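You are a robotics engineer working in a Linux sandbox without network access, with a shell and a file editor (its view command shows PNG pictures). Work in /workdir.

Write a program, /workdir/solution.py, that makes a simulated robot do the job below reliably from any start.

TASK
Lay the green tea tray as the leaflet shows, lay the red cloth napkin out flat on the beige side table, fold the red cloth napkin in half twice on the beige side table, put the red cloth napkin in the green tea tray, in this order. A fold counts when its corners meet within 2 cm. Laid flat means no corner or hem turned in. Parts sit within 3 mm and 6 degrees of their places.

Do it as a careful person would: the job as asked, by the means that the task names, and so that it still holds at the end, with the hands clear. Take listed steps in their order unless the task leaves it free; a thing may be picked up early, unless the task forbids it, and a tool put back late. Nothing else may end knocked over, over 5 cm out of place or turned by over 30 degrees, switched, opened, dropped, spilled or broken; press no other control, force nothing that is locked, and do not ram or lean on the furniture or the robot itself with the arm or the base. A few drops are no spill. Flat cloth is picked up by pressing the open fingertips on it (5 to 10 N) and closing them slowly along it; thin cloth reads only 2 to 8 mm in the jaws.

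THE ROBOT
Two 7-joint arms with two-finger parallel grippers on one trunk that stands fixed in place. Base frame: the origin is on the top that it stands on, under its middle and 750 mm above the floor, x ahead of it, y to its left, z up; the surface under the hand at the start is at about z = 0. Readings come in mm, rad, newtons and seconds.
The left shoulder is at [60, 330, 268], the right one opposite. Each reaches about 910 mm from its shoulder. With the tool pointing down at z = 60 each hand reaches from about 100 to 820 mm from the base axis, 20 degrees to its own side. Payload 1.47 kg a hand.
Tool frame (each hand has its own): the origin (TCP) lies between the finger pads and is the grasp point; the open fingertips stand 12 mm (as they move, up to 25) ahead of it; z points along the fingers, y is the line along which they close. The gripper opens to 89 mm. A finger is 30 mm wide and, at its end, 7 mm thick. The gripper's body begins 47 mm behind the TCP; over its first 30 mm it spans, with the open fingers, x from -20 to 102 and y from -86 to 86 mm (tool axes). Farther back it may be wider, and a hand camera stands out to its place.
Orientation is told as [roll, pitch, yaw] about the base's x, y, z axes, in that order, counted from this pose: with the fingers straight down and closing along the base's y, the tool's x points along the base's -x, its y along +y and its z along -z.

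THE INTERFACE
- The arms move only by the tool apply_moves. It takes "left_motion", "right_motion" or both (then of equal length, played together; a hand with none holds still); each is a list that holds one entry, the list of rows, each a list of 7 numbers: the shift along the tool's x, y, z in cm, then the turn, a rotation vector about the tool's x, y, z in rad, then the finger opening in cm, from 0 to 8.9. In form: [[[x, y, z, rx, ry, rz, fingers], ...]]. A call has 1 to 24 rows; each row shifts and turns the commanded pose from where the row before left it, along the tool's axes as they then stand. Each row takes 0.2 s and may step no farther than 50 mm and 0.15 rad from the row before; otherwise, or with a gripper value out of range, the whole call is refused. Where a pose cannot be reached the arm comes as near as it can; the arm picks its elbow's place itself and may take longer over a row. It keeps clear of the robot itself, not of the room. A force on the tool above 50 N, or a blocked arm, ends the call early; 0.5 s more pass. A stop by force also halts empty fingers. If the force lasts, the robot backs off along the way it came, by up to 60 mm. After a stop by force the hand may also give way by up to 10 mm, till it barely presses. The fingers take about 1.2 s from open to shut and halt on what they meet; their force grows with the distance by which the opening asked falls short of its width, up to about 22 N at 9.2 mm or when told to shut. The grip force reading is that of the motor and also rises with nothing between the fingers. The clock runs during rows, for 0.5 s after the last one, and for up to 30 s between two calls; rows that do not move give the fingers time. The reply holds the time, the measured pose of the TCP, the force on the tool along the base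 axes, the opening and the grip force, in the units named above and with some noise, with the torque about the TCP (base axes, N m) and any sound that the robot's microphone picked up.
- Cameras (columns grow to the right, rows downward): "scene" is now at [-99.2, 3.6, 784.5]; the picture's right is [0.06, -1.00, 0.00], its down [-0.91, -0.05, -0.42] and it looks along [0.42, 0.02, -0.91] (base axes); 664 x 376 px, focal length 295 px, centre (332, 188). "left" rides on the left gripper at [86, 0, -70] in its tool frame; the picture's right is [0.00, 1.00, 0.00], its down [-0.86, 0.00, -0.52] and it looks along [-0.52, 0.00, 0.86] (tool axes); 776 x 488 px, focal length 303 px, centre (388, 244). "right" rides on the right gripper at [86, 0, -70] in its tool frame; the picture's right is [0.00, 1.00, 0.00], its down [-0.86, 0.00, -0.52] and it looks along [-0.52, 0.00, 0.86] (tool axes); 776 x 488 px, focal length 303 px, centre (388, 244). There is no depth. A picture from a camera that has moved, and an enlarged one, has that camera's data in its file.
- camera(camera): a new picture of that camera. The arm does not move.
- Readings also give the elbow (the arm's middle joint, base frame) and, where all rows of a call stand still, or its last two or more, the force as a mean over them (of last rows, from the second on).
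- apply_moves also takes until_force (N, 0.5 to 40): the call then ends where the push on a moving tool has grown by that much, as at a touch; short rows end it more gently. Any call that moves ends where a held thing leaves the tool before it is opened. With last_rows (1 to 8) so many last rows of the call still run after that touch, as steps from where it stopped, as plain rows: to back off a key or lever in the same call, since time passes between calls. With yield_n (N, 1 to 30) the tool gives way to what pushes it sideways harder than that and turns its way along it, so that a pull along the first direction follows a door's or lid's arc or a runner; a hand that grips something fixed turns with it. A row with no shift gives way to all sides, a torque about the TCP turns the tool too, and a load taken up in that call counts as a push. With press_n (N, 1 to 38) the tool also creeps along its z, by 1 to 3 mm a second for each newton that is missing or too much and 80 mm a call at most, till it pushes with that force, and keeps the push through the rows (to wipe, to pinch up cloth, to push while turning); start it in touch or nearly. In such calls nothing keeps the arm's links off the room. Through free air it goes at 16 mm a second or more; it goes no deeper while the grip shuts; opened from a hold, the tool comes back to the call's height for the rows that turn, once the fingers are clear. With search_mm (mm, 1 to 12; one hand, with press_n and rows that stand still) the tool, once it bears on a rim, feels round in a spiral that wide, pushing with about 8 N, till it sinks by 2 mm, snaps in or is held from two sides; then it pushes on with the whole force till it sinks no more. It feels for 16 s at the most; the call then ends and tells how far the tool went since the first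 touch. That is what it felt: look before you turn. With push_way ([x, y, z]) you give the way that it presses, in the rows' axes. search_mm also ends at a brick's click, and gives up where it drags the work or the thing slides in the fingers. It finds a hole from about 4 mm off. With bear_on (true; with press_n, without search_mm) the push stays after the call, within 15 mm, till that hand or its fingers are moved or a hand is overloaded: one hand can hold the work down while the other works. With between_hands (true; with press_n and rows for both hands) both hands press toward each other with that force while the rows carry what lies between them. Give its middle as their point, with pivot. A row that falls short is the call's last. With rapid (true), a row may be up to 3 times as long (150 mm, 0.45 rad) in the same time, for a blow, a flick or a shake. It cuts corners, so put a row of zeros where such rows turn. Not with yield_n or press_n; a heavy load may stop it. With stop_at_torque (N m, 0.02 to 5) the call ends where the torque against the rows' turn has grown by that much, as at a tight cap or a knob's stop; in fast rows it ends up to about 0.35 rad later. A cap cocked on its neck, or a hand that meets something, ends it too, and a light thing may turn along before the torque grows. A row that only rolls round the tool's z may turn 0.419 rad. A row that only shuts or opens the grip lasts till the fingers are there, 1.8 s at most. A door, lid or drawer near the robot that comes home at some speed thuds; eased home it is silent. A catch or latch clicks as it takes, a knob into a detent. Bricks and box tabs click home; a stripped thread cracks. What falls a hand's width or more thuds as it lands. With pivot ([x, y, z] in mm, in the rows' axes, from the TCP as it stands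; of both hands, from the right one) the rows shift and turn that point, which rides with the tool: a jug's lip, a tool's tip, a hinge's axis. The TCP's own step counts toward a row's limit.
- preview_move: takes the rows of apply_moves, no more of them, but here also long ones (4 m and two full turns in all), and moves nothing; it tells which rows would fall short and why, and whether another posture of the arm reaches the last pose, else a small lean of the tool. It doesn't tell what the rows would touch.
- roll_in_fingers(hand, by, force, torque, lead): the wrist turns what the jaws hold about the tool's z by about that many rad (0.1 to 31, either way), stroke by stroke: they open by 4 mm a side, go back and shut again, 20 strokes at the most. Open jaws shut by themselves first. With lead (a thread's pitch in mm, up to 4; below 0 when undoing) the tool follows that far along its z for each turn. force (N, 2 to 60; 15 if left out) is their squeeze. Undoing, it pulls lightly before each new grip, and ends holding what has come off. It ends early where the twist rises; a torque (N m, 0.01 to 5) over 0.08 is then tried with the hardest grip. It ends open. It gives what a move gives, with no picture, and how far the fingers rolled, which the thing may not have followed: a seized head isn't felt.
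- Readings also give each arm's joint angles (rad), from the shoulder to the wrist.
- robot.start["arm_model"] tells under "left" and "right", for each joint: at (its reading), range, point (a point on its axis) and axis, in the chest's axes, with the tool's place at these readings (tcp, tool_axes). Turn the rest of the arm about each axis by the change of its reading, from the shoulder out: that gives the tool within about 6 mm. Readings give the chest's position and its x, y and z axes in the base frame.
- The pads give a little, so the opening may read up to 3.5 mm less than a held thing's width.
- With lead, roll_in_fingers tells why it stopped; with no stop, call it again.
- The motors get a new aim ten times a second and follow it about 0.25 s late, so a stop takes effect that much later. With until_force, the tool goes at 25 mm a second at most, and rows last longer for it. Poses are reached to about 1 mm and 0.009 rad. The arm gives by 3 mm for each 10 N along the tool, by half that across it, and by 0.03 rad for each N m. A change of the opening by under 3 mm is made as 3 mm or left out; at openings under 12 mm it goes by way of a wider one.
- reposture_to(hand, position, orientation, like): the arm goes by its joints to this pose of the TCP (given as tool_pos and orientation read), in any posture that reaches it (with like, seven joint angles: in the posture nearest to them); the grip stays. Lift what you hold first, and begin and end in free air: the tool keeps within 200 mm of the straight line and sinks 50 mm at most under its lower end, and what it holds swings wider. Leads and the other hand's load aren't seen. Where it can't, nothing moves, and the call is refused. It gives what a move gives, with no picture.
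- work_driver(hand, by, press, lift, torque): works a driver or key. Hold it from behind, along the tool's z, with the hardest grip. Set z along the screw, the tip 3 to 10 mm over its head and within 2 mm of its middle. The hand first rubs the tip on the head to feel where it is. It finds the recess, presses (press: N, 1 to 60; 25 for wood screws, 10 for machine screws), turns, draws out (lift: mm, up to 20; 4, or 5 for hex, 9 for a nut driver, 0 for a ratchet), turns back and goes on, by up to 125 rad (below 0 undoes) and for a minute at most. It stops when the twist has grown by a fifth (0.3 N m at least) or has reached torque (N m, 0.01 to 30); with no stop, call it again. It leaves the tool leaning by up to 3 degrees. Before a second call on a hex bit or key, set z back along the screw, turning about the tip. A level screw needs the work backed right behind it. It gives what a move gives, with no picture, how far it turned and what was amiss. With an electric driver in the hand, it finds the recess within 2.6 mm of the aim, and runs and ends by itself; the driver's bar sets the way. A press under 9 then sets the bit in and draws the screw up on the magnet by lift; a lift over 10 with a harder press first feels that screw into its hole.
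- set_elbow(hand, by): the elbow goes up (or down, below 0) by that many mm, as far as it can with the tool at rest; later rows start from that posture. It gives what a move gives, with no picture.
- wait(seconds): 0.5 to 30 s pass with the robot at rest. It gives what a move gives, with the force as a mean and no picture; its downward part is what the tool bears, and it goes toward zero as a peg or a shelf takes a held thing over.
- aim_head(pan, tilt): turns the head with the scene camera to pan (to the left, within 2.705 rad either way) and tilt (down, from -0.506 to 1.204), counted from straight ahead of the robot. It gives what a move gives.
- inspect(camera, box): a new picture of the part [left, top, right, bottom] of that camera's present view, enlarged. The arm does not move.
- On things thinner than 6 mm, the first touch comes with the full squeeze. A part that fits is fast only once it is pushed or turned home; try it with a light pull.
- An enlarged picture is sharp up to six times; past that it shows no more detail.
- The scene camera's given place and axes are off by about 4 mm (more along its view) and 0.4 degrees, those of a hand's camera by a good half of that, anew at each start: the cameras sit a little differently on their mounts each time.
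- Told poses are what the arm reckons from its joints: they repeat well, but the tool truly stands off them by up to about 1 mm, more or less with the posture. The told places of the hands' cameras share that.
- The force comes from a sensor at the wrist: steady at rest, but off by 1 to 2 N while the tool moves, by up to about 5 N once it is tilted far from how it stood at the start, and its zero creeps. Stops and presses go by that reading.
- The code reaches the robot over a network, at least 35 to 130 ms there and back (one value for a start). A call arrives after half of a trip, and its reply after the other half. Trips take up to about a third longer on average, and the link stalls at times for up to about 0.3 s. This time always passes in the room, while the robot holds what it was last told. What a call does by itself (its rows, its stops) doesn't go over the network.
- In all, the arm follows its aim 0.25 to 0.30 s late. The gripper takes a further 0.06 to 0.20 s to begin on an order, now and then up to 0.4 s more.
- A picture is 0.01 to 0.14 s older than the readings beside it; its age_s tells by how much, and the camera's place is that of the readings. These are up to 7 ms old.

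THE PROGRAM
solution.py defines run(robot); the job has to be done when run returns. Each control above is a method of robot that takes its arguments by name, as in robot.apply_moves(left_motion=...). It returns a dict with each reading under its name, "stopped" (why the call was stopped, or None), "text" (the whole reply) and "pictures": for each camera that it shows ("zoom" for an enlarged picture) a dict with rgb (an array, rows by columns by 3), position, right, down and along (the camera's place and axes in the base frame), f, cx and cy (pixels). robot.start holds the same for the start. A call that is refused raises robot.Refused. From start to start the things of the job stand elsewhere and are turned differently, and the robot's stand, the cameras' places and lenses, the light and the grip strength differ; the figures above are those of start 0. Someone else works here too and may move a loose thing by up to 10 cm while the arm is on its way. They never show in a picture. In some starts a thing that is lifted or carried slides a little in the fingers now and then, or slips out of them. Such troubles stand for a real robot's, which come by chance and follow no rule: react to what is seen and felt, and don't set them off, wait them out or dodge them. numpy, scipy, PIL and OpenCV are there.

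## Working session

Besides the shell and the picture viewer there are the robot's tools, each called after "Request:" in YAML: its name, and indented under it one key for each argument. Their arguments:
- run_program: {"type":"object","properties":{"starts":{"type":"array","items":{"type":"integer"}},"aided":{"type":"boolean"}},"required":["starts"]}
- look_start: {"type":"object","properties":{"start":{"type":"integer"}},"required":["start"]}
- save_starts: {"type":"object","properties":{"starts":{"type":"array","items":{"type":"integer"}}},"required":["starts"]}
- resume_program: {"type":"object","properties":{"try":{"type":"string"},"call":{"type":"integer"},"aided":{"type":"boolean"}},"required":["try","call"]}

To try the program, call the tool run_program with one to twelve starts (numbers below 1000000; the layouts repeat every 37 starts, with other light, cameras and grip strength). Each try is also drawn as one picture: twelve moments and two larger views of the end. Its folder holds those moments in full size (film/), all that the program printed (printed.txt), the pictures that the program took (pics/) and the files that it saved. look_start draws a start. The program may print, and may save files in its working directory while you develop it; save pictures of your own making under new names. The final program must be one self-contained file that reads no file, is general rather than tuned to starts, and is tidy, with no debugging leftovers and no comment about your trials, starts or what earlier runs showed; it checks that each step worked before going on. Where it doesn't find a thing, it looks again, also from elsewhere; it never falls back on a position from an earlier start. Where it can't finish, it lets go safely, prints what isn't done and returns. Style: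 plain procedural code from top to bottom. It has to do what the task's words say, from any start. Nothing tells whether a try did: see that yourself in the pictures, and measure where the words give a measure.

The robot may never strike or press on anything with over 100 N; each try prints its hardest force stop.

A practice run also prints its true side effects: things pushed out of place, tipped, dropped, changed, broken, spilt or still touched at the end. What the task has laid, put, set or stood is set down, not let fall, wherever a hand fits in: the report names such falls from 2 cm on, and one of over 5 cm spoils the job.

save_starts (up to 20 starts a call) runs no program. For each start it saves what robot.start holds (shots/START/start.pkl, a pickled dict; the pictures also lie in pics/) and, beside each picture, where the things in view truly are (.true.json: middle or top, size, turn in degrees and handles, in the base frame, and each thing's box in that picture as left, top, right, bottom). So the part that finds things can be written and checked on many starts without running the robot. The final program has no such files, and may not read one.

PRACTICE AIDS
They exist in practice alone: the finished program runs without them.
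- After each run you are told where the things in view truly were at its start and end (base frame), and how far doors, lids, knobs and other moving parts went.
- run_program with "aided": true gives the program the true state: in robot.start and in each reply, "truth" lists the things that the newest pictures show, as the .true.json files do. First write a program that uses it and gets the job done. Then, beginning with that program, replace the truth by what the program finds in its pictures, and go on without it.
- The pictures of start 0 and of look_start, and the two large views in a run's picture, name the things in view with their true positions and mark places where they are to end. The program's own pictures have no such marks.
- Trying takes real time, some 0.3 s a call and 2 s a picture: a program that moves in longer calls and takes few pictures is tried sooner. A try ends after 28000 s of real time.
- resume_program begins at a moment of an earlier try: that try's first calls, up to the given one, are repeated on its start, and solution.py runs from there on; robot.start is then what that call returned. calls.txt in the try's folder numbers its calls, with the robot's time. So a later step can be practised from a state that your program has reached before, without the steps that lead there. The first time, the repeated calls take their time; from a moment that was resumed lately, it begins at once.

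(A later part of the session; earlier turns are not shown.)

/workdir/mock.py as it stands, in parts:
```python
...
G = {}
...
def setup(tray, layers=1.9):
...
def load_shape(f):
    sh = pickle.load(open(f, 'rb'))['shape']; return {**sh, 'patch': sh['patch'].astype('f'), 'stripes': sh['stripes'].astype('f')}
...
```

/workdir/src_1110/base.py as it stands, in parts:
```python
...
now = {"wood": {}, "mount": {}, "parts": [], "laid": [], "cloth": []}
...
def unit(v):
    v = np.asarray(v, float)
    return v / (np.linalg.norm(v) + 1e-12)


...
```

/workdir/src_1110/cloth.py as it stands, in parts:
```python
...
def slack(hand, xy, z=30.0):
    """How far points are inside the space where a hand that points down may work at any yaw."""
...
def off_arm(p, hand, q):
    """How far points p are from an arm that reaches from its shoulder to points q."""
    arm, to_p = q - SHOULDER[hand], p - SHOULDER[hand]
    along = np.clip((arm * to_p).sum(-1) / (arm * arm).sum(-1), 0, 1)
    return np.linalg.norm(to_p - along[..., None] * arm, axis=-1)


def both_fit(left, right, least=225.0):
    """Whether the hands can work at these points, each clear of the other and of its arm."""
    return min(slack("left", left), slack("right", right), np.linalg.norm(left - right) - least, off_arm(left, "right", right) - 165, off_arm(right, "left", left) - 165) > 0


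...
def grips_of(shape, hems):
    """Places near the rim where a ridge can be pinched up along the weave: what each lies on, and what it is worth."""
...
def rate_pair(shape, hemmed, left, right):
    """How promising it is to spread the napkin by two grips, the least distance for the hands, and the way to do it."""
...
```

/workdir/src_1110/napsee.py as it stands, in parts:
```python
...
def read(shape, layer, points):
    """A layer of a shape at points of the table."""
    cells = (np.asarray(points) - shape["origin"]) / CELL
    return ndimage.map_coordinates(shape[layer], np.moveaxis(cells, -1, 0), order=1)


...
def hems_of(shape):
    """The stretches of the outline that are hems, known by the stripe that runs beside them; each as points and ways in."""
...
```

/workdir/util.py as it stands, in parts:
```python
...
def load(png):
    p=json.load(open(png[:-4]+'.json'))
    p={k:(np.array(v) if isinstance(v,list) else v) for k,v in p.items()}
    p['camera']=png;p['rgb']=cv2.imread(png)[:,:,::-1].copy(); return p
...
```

```bash
cd /workdir && python3 t28.py 2>/dev/null | cut -c1-170
```

```text
0 527 held 1 ['corner', 'corner'] 0.72 [255 138  24 138] -> 0.96 [273 234 261 264] z [1 1 5 2]
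1 520 held 3 ['corner', 'corner'] 0.65 [231 204  21  66] -> 0.85 [189 267 225  21] z [2 2 1 2]
1 583 held 1 ['hem', 'corner'] 0.85 [225  21 189 267] -> 0.89 [192  18 273 267] z [ 2 14  3  3]
1 633 held 0 ['corner', 'corner'] 0.89 [267 192  18 273] -> 0.98 [270 225 270 273] z [2 1 1 2]
1 691 held 2 ['corner', 'corner'] 0.98 [270 273 270 225] -> 0.99 [276 270 273 270] z [1 2 1 6]
3 503 held 3 ['corner', 'corner'] 0.61 [252 165 114  60] -> 0.97 [273 264 258 270] z [ 4  1  5 15]
3 564 held 1 ['corner', 'corner'] 0.97 [258 270 273 264] -> 0.98 [273 270 276 258] z [3 1 5 1]
3 615 held 2 ['corner', 'corner'] 0.98 [270 276 258 273] -> 0.97 [267 225 264 273] z [1 3 1 3]
3 690 held 0 ['corner', 'corner'] 0.97 [264 273 267 225] -> 0.96 [249 270 267 204] z [1 2 1 3]
3 742 held 2 ['corner', 'corner'] 0.96 [267 204 249 270] -> 0.97 [252 210 261 273] z [1 7 5 2]
3 806 held 3 ['corner', 'corner'] 0.97 [210 261 273 252] -> 0.98 [198 267 273 234] z [3 1 1 1]
3 874 held 1 ['corner', 'corner'] 0.98 [273 234 198 267] -> 0.41 [ 27 129  24  42] z [1 1 5 7]
4 604 held 2 ['corner', 'corner'] 0.84 [270 213   0 198] -> 0.94 [240 273 279 132] z [ 1 10  1 17]
4 662 held 0 ['corner', 'corner'] 0.94 [279 132 240 273] -> 0.91 [261   0 273 276] z [ 1  4  1 11]
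4 714 held 2 ['corner', 'hem'] 0.91 [273 276 261   0] -> 0.98 [279 276 261  75] z [1 9 1 3]
4 776 held 0 ['corner', 'hem'] 0.98 [261  75 279 276] -> 0.97 [270  27 273 279] z [1 1 1 9]
4 846 held 2 ['corner', 'corner'] 0.97 [273 279 270  27] -> 0.96 [279 273 270 210] z [1 8 1 1]
6 651 held 3 ['corner', 'corner'] 0.49 [252  60  36  39] -> 0.96 [270 261 264 270] z [3 1 1 2]
7 472 held 0 ['corner', 'hem'] 0.42 [156 165  24  45] -> 0.46 [129  54 171  48] z [ 1  1 16  1]
7 656 held 1 ['hem', 'corner'] 0.92 [204 204 204 246] -> 0.85 [216 168 246   0] z [12  1  2  1]
7 706 held 3 ['hem', 'corner'] 0.85 [246   0 216 168] -> 0.84 [216   6 222  81] z [ 1  1 13  1]
7 759 held 3 ['hem', 'corner'] 0.84 [216   6 222  81] -> 0.81 [222  12 225   0] z [ 1  1 13  1]
7 816 held 1 ['hem', 'hem'] 0.81 [225   0 222  12] -> 0.81 [189   0 243   0] z [5 1 3 3]
9 478 held 2 ['hem', 'corner'] 0.4 [189  15   0   0] -> 0.42 [144  18  90   0] z [8 7 1 1]
9 839 held 0 ['corner', 'hem'] 0.51 [ 51  87 132 111] -> 0.84 [264  60   0 255] z [1 2 1 6]
10 461 held 3 ['hem', 'corner'] 0.61 [207 135  27  45] -> 0.85 [192 270 246  48] z [ 1  1  1 21]
10 529 held 1 ['corner', 'corner'] 0.85 [246  48 192 270] -> 0.89 [258  36 210 258] z [1 1 1 1]
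10 584 held 0 ['corner', 'corner'] 0.89 [258 258  36 210] -> 0.85 [201 192   6 189] z [1 1 1 1]
10 646 held 0 ['corner', 'corner'] 0.85 [201 192   6 189] -> 0.82 [114 108 252 258] z [ 1  4  2 13]
10 704 held 2 ['corner', 'corner'] 0.82 [252 258 114 108] -> 0.97 [249 261 264 231] z [ 1 14  1  4]
10 755 held 3 ['corner', 'corner'] 0.97 [261 264 231 249] -> 0.98 [273 261 270 255] z [13  1  3  1]
10 820 held 1 ['hem', 'corner'] 0.98 [270 255 273 261] -> 0.98 [243 264 273 255] z [ 1  1 13  1]
10 880 held 3 ['corner', 'corner'] 0.98 [273 255 243 264] -> 0.98 [273 270 261 255] z [14  1  1  3]
14 492 held 3 ['corner', 'corner'] 0.46 [252  51   0  39] -> 0.95 [273 270 276 270] z [3 1 1 1]
14 909 held 3 ['corner', 'corner'] 0.53 [150  57  93  78] -> 0.96 [270 273 279 258] z [1 1 1 1]
23 620 held 0 ['corner', 'corner'] 0.6 [258  45  54 204] -> 0.93 [255 264 240 174] z [ 1  1  1 17]
30 470 held 3 ['hem', 'corner'] 0.58 [234 234  30  24] -> 0.75 [213 171  81 144] z [1 1 1 1]
30 550 held 3 ['corner', 'hem'] 0.75 [213 171  81 144] -> 0.8 [198 165 207  81] z [12  1  1  1]
30 611 held 0 ['corner', 'corner'] 0.8 [165 207  81 198] -> 0.94 [246 261 234 243] z [ 1  1  1 12]
30 664 held 2 ['corner', 'corner'] 0.94 [234 243 246 261] -> 0.92 [264 264 252  48] z [1 9 1 1]
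30 718 held 2 ['corner', 'hem'] 0.92 [264 264 252  48] -> 0.94 [231 261 273 186] z [4 9 1 1]
30 778 held 0 ['corner', 'corner'] 0.94 [273 186 231 261] -> 0.95 [264 168 240 270] z [1 1 1 9]
30 834 held 3 ['corner', 'corner'] 0.95 [270 264 168 240] -> 0.98 [276 267 267 267] z [9 1 1 1]
36 527 held 0 ['corner', 'corner'] 0.49 [141  42  21 177] -> 0.85 [252 120  39 186] z [ 1 22  1  3]
36 580 held 3 ['corner', 'corner'] 0.85 [186 252 120  39] -> 0.84 [168 252 177 138] z [ 3  1 22  1]
36 633 held 0 ['corner', 'hem'] 0.84 [252 177 138 168] -> 0.89 [180  75 273 261] z [ 1 10  5  2]
36 698 held 2 ['corner', 'corner'] 0.89 [273 261 180  75] -> 0.92 [279 264 228 105] z [ 1  7  1 11]
36 772 held 2 ['corner', 'corner'] 0.92 [279 264 228 105] -> 0.92 [261 219 243  84] z [ 2  2  1 13]
36 831 held 0 ['corner', 'hem'] 0.92 [243  84 261 219] -> 0.92 [186  93 276 258] z [1 8 1 7]
```

```bash
cd /workdir && cat views.py; HALF=230 python3 views.py 12 160 runs/070_start10 runs/070_start3 runs/070_start30 runs/070_start36 runs/070_start7 runs/070_start9 runs/070_start4 2>&1 | tail -3
```

```text
from util import *
import sys,os
# views.py cols res dirs_or_files... : all napkin views of a run
cols,res=int(sys.argv[1]),float(sys.argv[2]); half=float(os.environ.get('HALF',230))
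pats=sys.argv[3:] or [max(glob.glob('runs/*'),key=os.path.getmtime)]
ims=[]
for p in pats:
  for q in sorted(glob.glob(p)):
    for f in sorted(glob.glob(q+'/*_view.pkl')) if os.path.isdir(q) else [q]:
        d=pickle.load(open(f,'rb')); sh=d['shape']; sh={**sh,'patch':sh['patch'].astype('f'),'stripes':sh['stripes'].astype('f')}
        t=[t for t in d['truth'] or [] if 'napkin' in t['name']]; t=t[0] if t else None
        im=shape_pic(sh,half,res,t,rect(d['pic'],sh['middle'],2,half,res))
        cv2.putText(im,f"{f.split('_start')[-1][:-9]} {sh['share']:.2f}"+(f"/{t['lies_open']}" if t else ''),(3,12),0,.42,(160,0,160),1); ims.append(im)
save('a',grid(ims,cols))
```

View /workdir/v/a.png

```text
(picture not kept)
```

```bash
cd /workdir && HALF=225 python3 views.py 8 1.9 'runs/070_start10/0[5-9]*_view.pkl' 'runs/070_start30/0[5-9]*_view.pkl' 'runs/070_start36/0[5-9]*_view.pkl' 'runs/070_start7/0[6-9]*_view.pkl' 'runs/070_start4/0[6-9]*_view.pkl' 2>&1 | tail -3; python3 -c "
from PIL import Image; print(Image.open('/workdir/v/a.png').size)"
```

```text
(1896, 1185)
```

View /workdir/v/a.png

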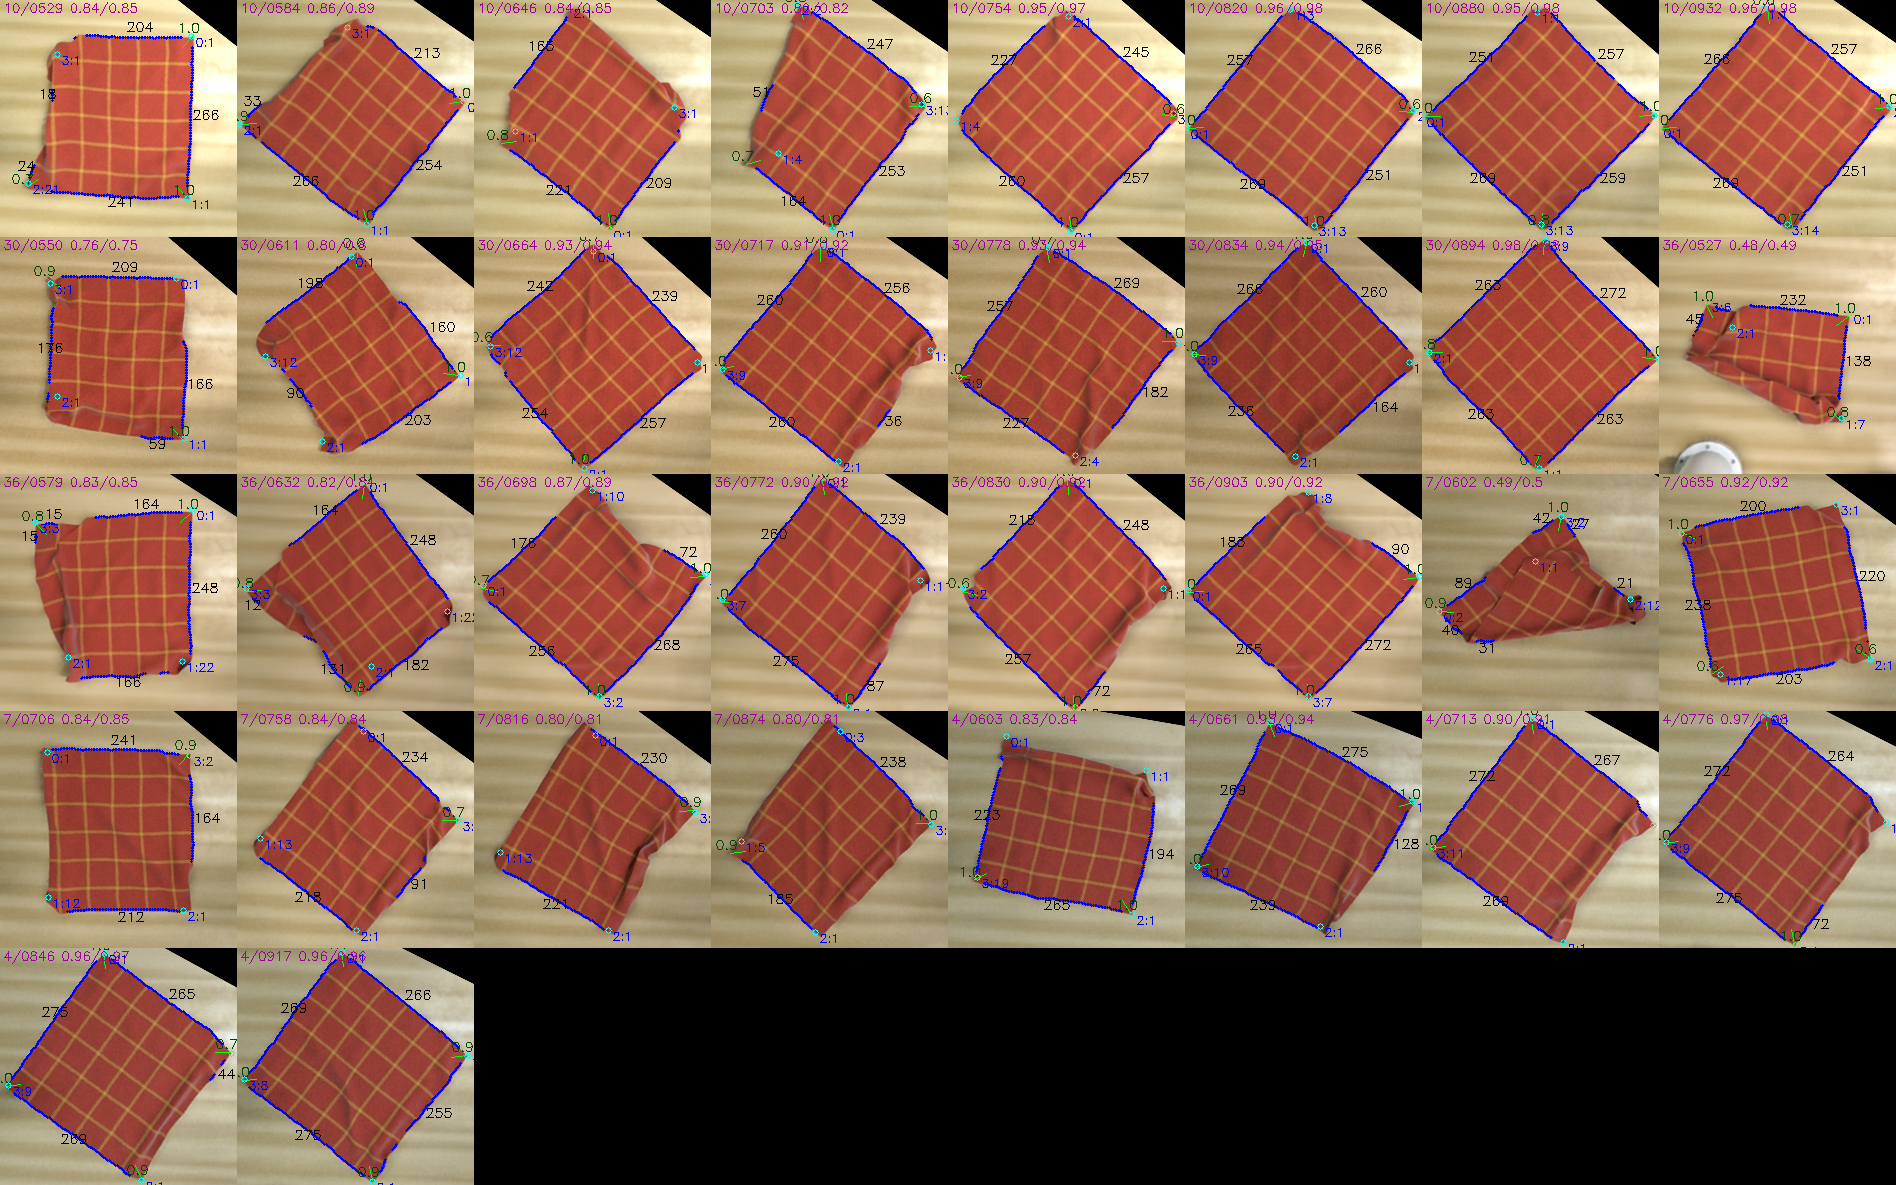

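```bash
cd /workdir && cat > t30.py <<'E'
exec(open('/workdir/mock.py').read())
import json
TR={}
def tray_of(s):
    t=json.load(open(glob.glob(f'/workdir/shots/{s}/pics/*scene.true.json')[0])) if glob.glob(f'/workdir/shots/{s}/pics/*scene.true.json') else None
    t=t if isinstance(t,list) else t.get('things',t)
    return [x for x in t if 'tray' in x['name']][0]['centre'][:2]
for s in (4,30,36,7,10):
    tray=tray_of(s); m=setup(tray); now.update(creases=[],held=[])
    for f in sorted(glob.glob(f'/workdir/runs/070_start{s}/*_view.pkl')):
        d=pickle.load(open(f,'rb')); sh=load_shape(f)
        if sh['share']<0.78: continue
        c=np.array([t for t in d['truth'] if 'napkin' in t['name']][0]['own_corners'])[:,:2]
        hems=hems_of(sh); grips=grips_of(sh,hems); hemmed=np.vstack([sh['middle']]+[h['points'] for h in hems])
        best={k:[None,None] for k in range(4)}; runs=[0]*4
        for p in hemmed[1:]:
            runs[np.argmin([abs(np.cross(unit(c[(i+1)%4]-c[i]),p-c[i])) for i in range(4)])]+=3
        for a in grips:
            for b in grips:
                if np.linalg.norm(a['p']-b['p'])>172 and a['p'][1]>b['p'][1]-30:
                    v,least,step=rate_pair(sh,hemmed,a,b)
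                    if step is G['spread_by_hem']:
                        k=int(np.argmin([np.linalg.norm((c[j]+c[(j+1)%4])/2-(a['p']+b['p'])/2) for j in range(4)]))
                        fit=[int(x) for x in (slack('left',a['p']),slack('right',b['p']),off_arm(a['p'],'right',b['p']),off_arm(b['p'],'left',a['p']))]
                        i=0 if both_fit(a['p'],b['p'],least) else 1
                        if best[k][i] is None or v>best[k][i][0]: best[k][i]=(round(v,1),fit)
        print(s,np.round(tray),f[-13:-9],sh['middle'].round(),runs,'|',' | '.join(str(best[k][0][0]) if best[k][0] else 'NO '+str(best[k][1][1] if best[k][1] else '') for k in range(4)))
E
python3 t30.py 2>&1 | grep -v Warn | cut -c1-200
```

```text
Traceback (most recent call last):
  File "/workdir/t30.py", line 9, in <module>
    tray=tray_of(s); m=setup(tray); now.update(creases=[],held=[])
  File "/workdir/t30.py", line 7, in tray_of
    return [x for x in t if 'tray' in x['name']][0]['centre'][:2]
           ~~~~~~~~~~~~~~~~~~~~~~~~~~~~~~~~~~~~~~~~^^^^^^^^^^
KeyError: 'centre'
```

```bash
cd /workdir && python3 - <<'E'
import json,glob
f=glob.glob('/workdir/shots/4/pics/*scene.true.json')[0]
t=json.load(open(f)); t=t if isinstance(t,list) else t.get('things',t)
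print([x for x in t if 'tray' in x['name']])
E
sed -i "s/if 'tray' in x\['name'\]\]\[0\]\['centre'\]/if x['name'].endswith('tea tray')][0]['centre']/" t30.py; grep -m1 calibrated runs/070_start4/log.txt
```

```text
[{'name': 'tea tray', 'top': [372.0, -284.0, 4.0], 'size': [244.0, 309.0], 'yaw': -90.0}, {'name': 'tea tray leaflet', 'centre': [641.0, -339.0, 133.0], 'size': [420.0, 193.0, 265.0], 'yaw': -90.0, 'tilt': 0, 'foot_top_z': [0.0, 265.0], 'box': [382, 66, 514, 153]}, {'name': 'green tea tray', 'centre': [372.0, -284.0, 10.0], 'size': [250.0, 315.0, 20.0], 'yaw': -90.0, 'tilt': 0, 'foot_top_z': [0.0, 20.0], 'box': [388, 145, 460, 222]}]
16 calibrated [-0.61  1.45 -2.56  0.   -0.   -0.  ] [ 479.44 -284.01   -0.  ] 0.12
```

```bash
cd /workdir && sed -i "s/x\['name'\].endswith('tea tray')/x['name']=='green tea tray'/" t30.py && python3 t30.py 2>&1 | grep -v "Warn\|cross" | cut -c1-200
```

```text
4 [ 372. -284.] 0603 [449. 273.] [0, 198, 270, 213] | NO  | NO  | 6.5 | NO [91, -171, 185, 203]
4 [ 372. -284.] 0661 [358. 220.] [279, 132, 240, 273] | 6.5 | NO  | 5.9 | NO [42, -59, 231, 234]
4 [ 372. -284.] 0713 [424. 133.] [261, 0, 273, 276] | 6.1 | NO  | 6.1 | NO [132, -14, 233, 237]
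4 [ 372. -284.] 0776 [352. 183.] [261, 75, 279, 276] | 6.0 | NO  | 6.5 | NO [71, -10, 235, 235]
4 [ 372. -284.] 0846 [422. 128.] [270, 27, 273, 279] | 6.4 | NO  | 6.5 | NO [128, -20, 233, 237]
4 [ 372. -284.] 0917 [359. 177.] [270, 210, 279, 273] | 6.5 | 6.3 | 6.5 | NO [76, -12, 232, 233]
30 [ 372. -434.] 0611 [411.  57.] [165, 207, 81, 198] | 6.4 | 5.5 | NO  | 5.4
30 [ 372. -434.] 0664 [426.  26.] [246, 261, 234, 243] | 6.0 | 6.0 | 6.3 | 6.2
30 [ 372. -434.] 0717 [379. 119.] [252, 48, 264, 264] | 5.9 | NO  | 6.0 | 6.4
30 [ 372. -434.] 0778 [384. 116.] [273, 186, 231, 261] | 6.4 | NO  | 5.7 | 6.4
30 [ 372. -434.] 0834 [418.  24.] [264, 168, 240, 270] | 6.0 | NO  | 5.8 | 6.4
30 [ 372. -434.] 0894 [407.  27.] [267, 267, 267, 276] | 6.5 | 6.4 | 6.5 | 6.5
36 [ 322. -384.] 0579 [418. 116.] [252, 120, 39, 186] | NO [-13, 122, 226, 131] | NO  | NO  | 6.4
36 [ 322. -384.] 0632 [390. 109.] [252, 177, 138, 168] | 5.9 | NO  | NO  | 6.4
36 [ 322. -384.] 0698 [386. 101.] [180, 75, 273, 261] | NO  | NO  | 6.4 | 6.4
36 [ 322. -384.] 0772 [352. 154.] [228, 105, 279, 264] | 5.8 | NO  | 6.5 | 6.4
36 [ 322. -384.] 0830 [350. 106.] [243, 84, 261, 219] | 5.9 | NO  | 5.6 | 5.5
36 [ 322. -384.] 0903 [389.  99.] [186, 93, 276, 258] | NO  | NO  | 6.5 | 6.4
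7 [ 372. -384.] 0655 [448.  59.] [246, 204, 204, 204] | NO [82, 121, 178, 74] | 5.7 | NO [-64, 96, 208, 154] | 5.6
7 [ 372. -384.] 0706 [386.  74.] [0, 216, 168, 246] | NO  | 5.3 | NO  | 5.1
7 [ 372. -384.] 0758 [405.  54.] [6, 222, 81, 216] | NO  | 5.3 | NO  | 5.8
7 [ 372. -384.] 0816 [408.  52.] [12, 225, 0, 222] | NO  | 5.3 | NO  | NO [27, -1, 207, 203]
7 [ 372. -384.] 0874 [384. 114.] [0, 189, 0, 243] | NO  | NO  | NO  | 5.8
10 [ 372. -434.] 0529 [407.  57.] [270, 246, 48, 192] | NO [128, -15, 118, 229] | 6.5 | NO  | NO 
10 [ 372. -434.] 0584 [367. 100.] [258, 258, 36, 210] | 6.3 | 6.4 | NO  | NO 
10 [ 372. -434.] 0646 [370. 115.] [201, 192, 6, 189] | 6.0 | NO  | NO  | NO 
10 [ 372. -434.] 0703 [388. 104.] [114, 108, 252, 258] | NO  | NO  | 6.4 | 6.3
10 [ 372. -434.] 0754 [403.  10.] [264, 231, 249, 261] | 6.0 | 5.3 | 5.9 | 6.4
10 [ 372. -434.] 0820 [371. 107.] [261, 270, 255, 273] | 6.0 | 6.1 | 6.3 | 6.5
10 [ 372. -434.] 0880 [408.  17.] [255, 243, 264, 273] | 5.9 | 6.0 | 6.4 | 6.5
10 [ 372. -434.] 0932 [372. 104.] [270, 261, 255, 273] | 6.4 | 6.4 | 6.3 | 6.5
```

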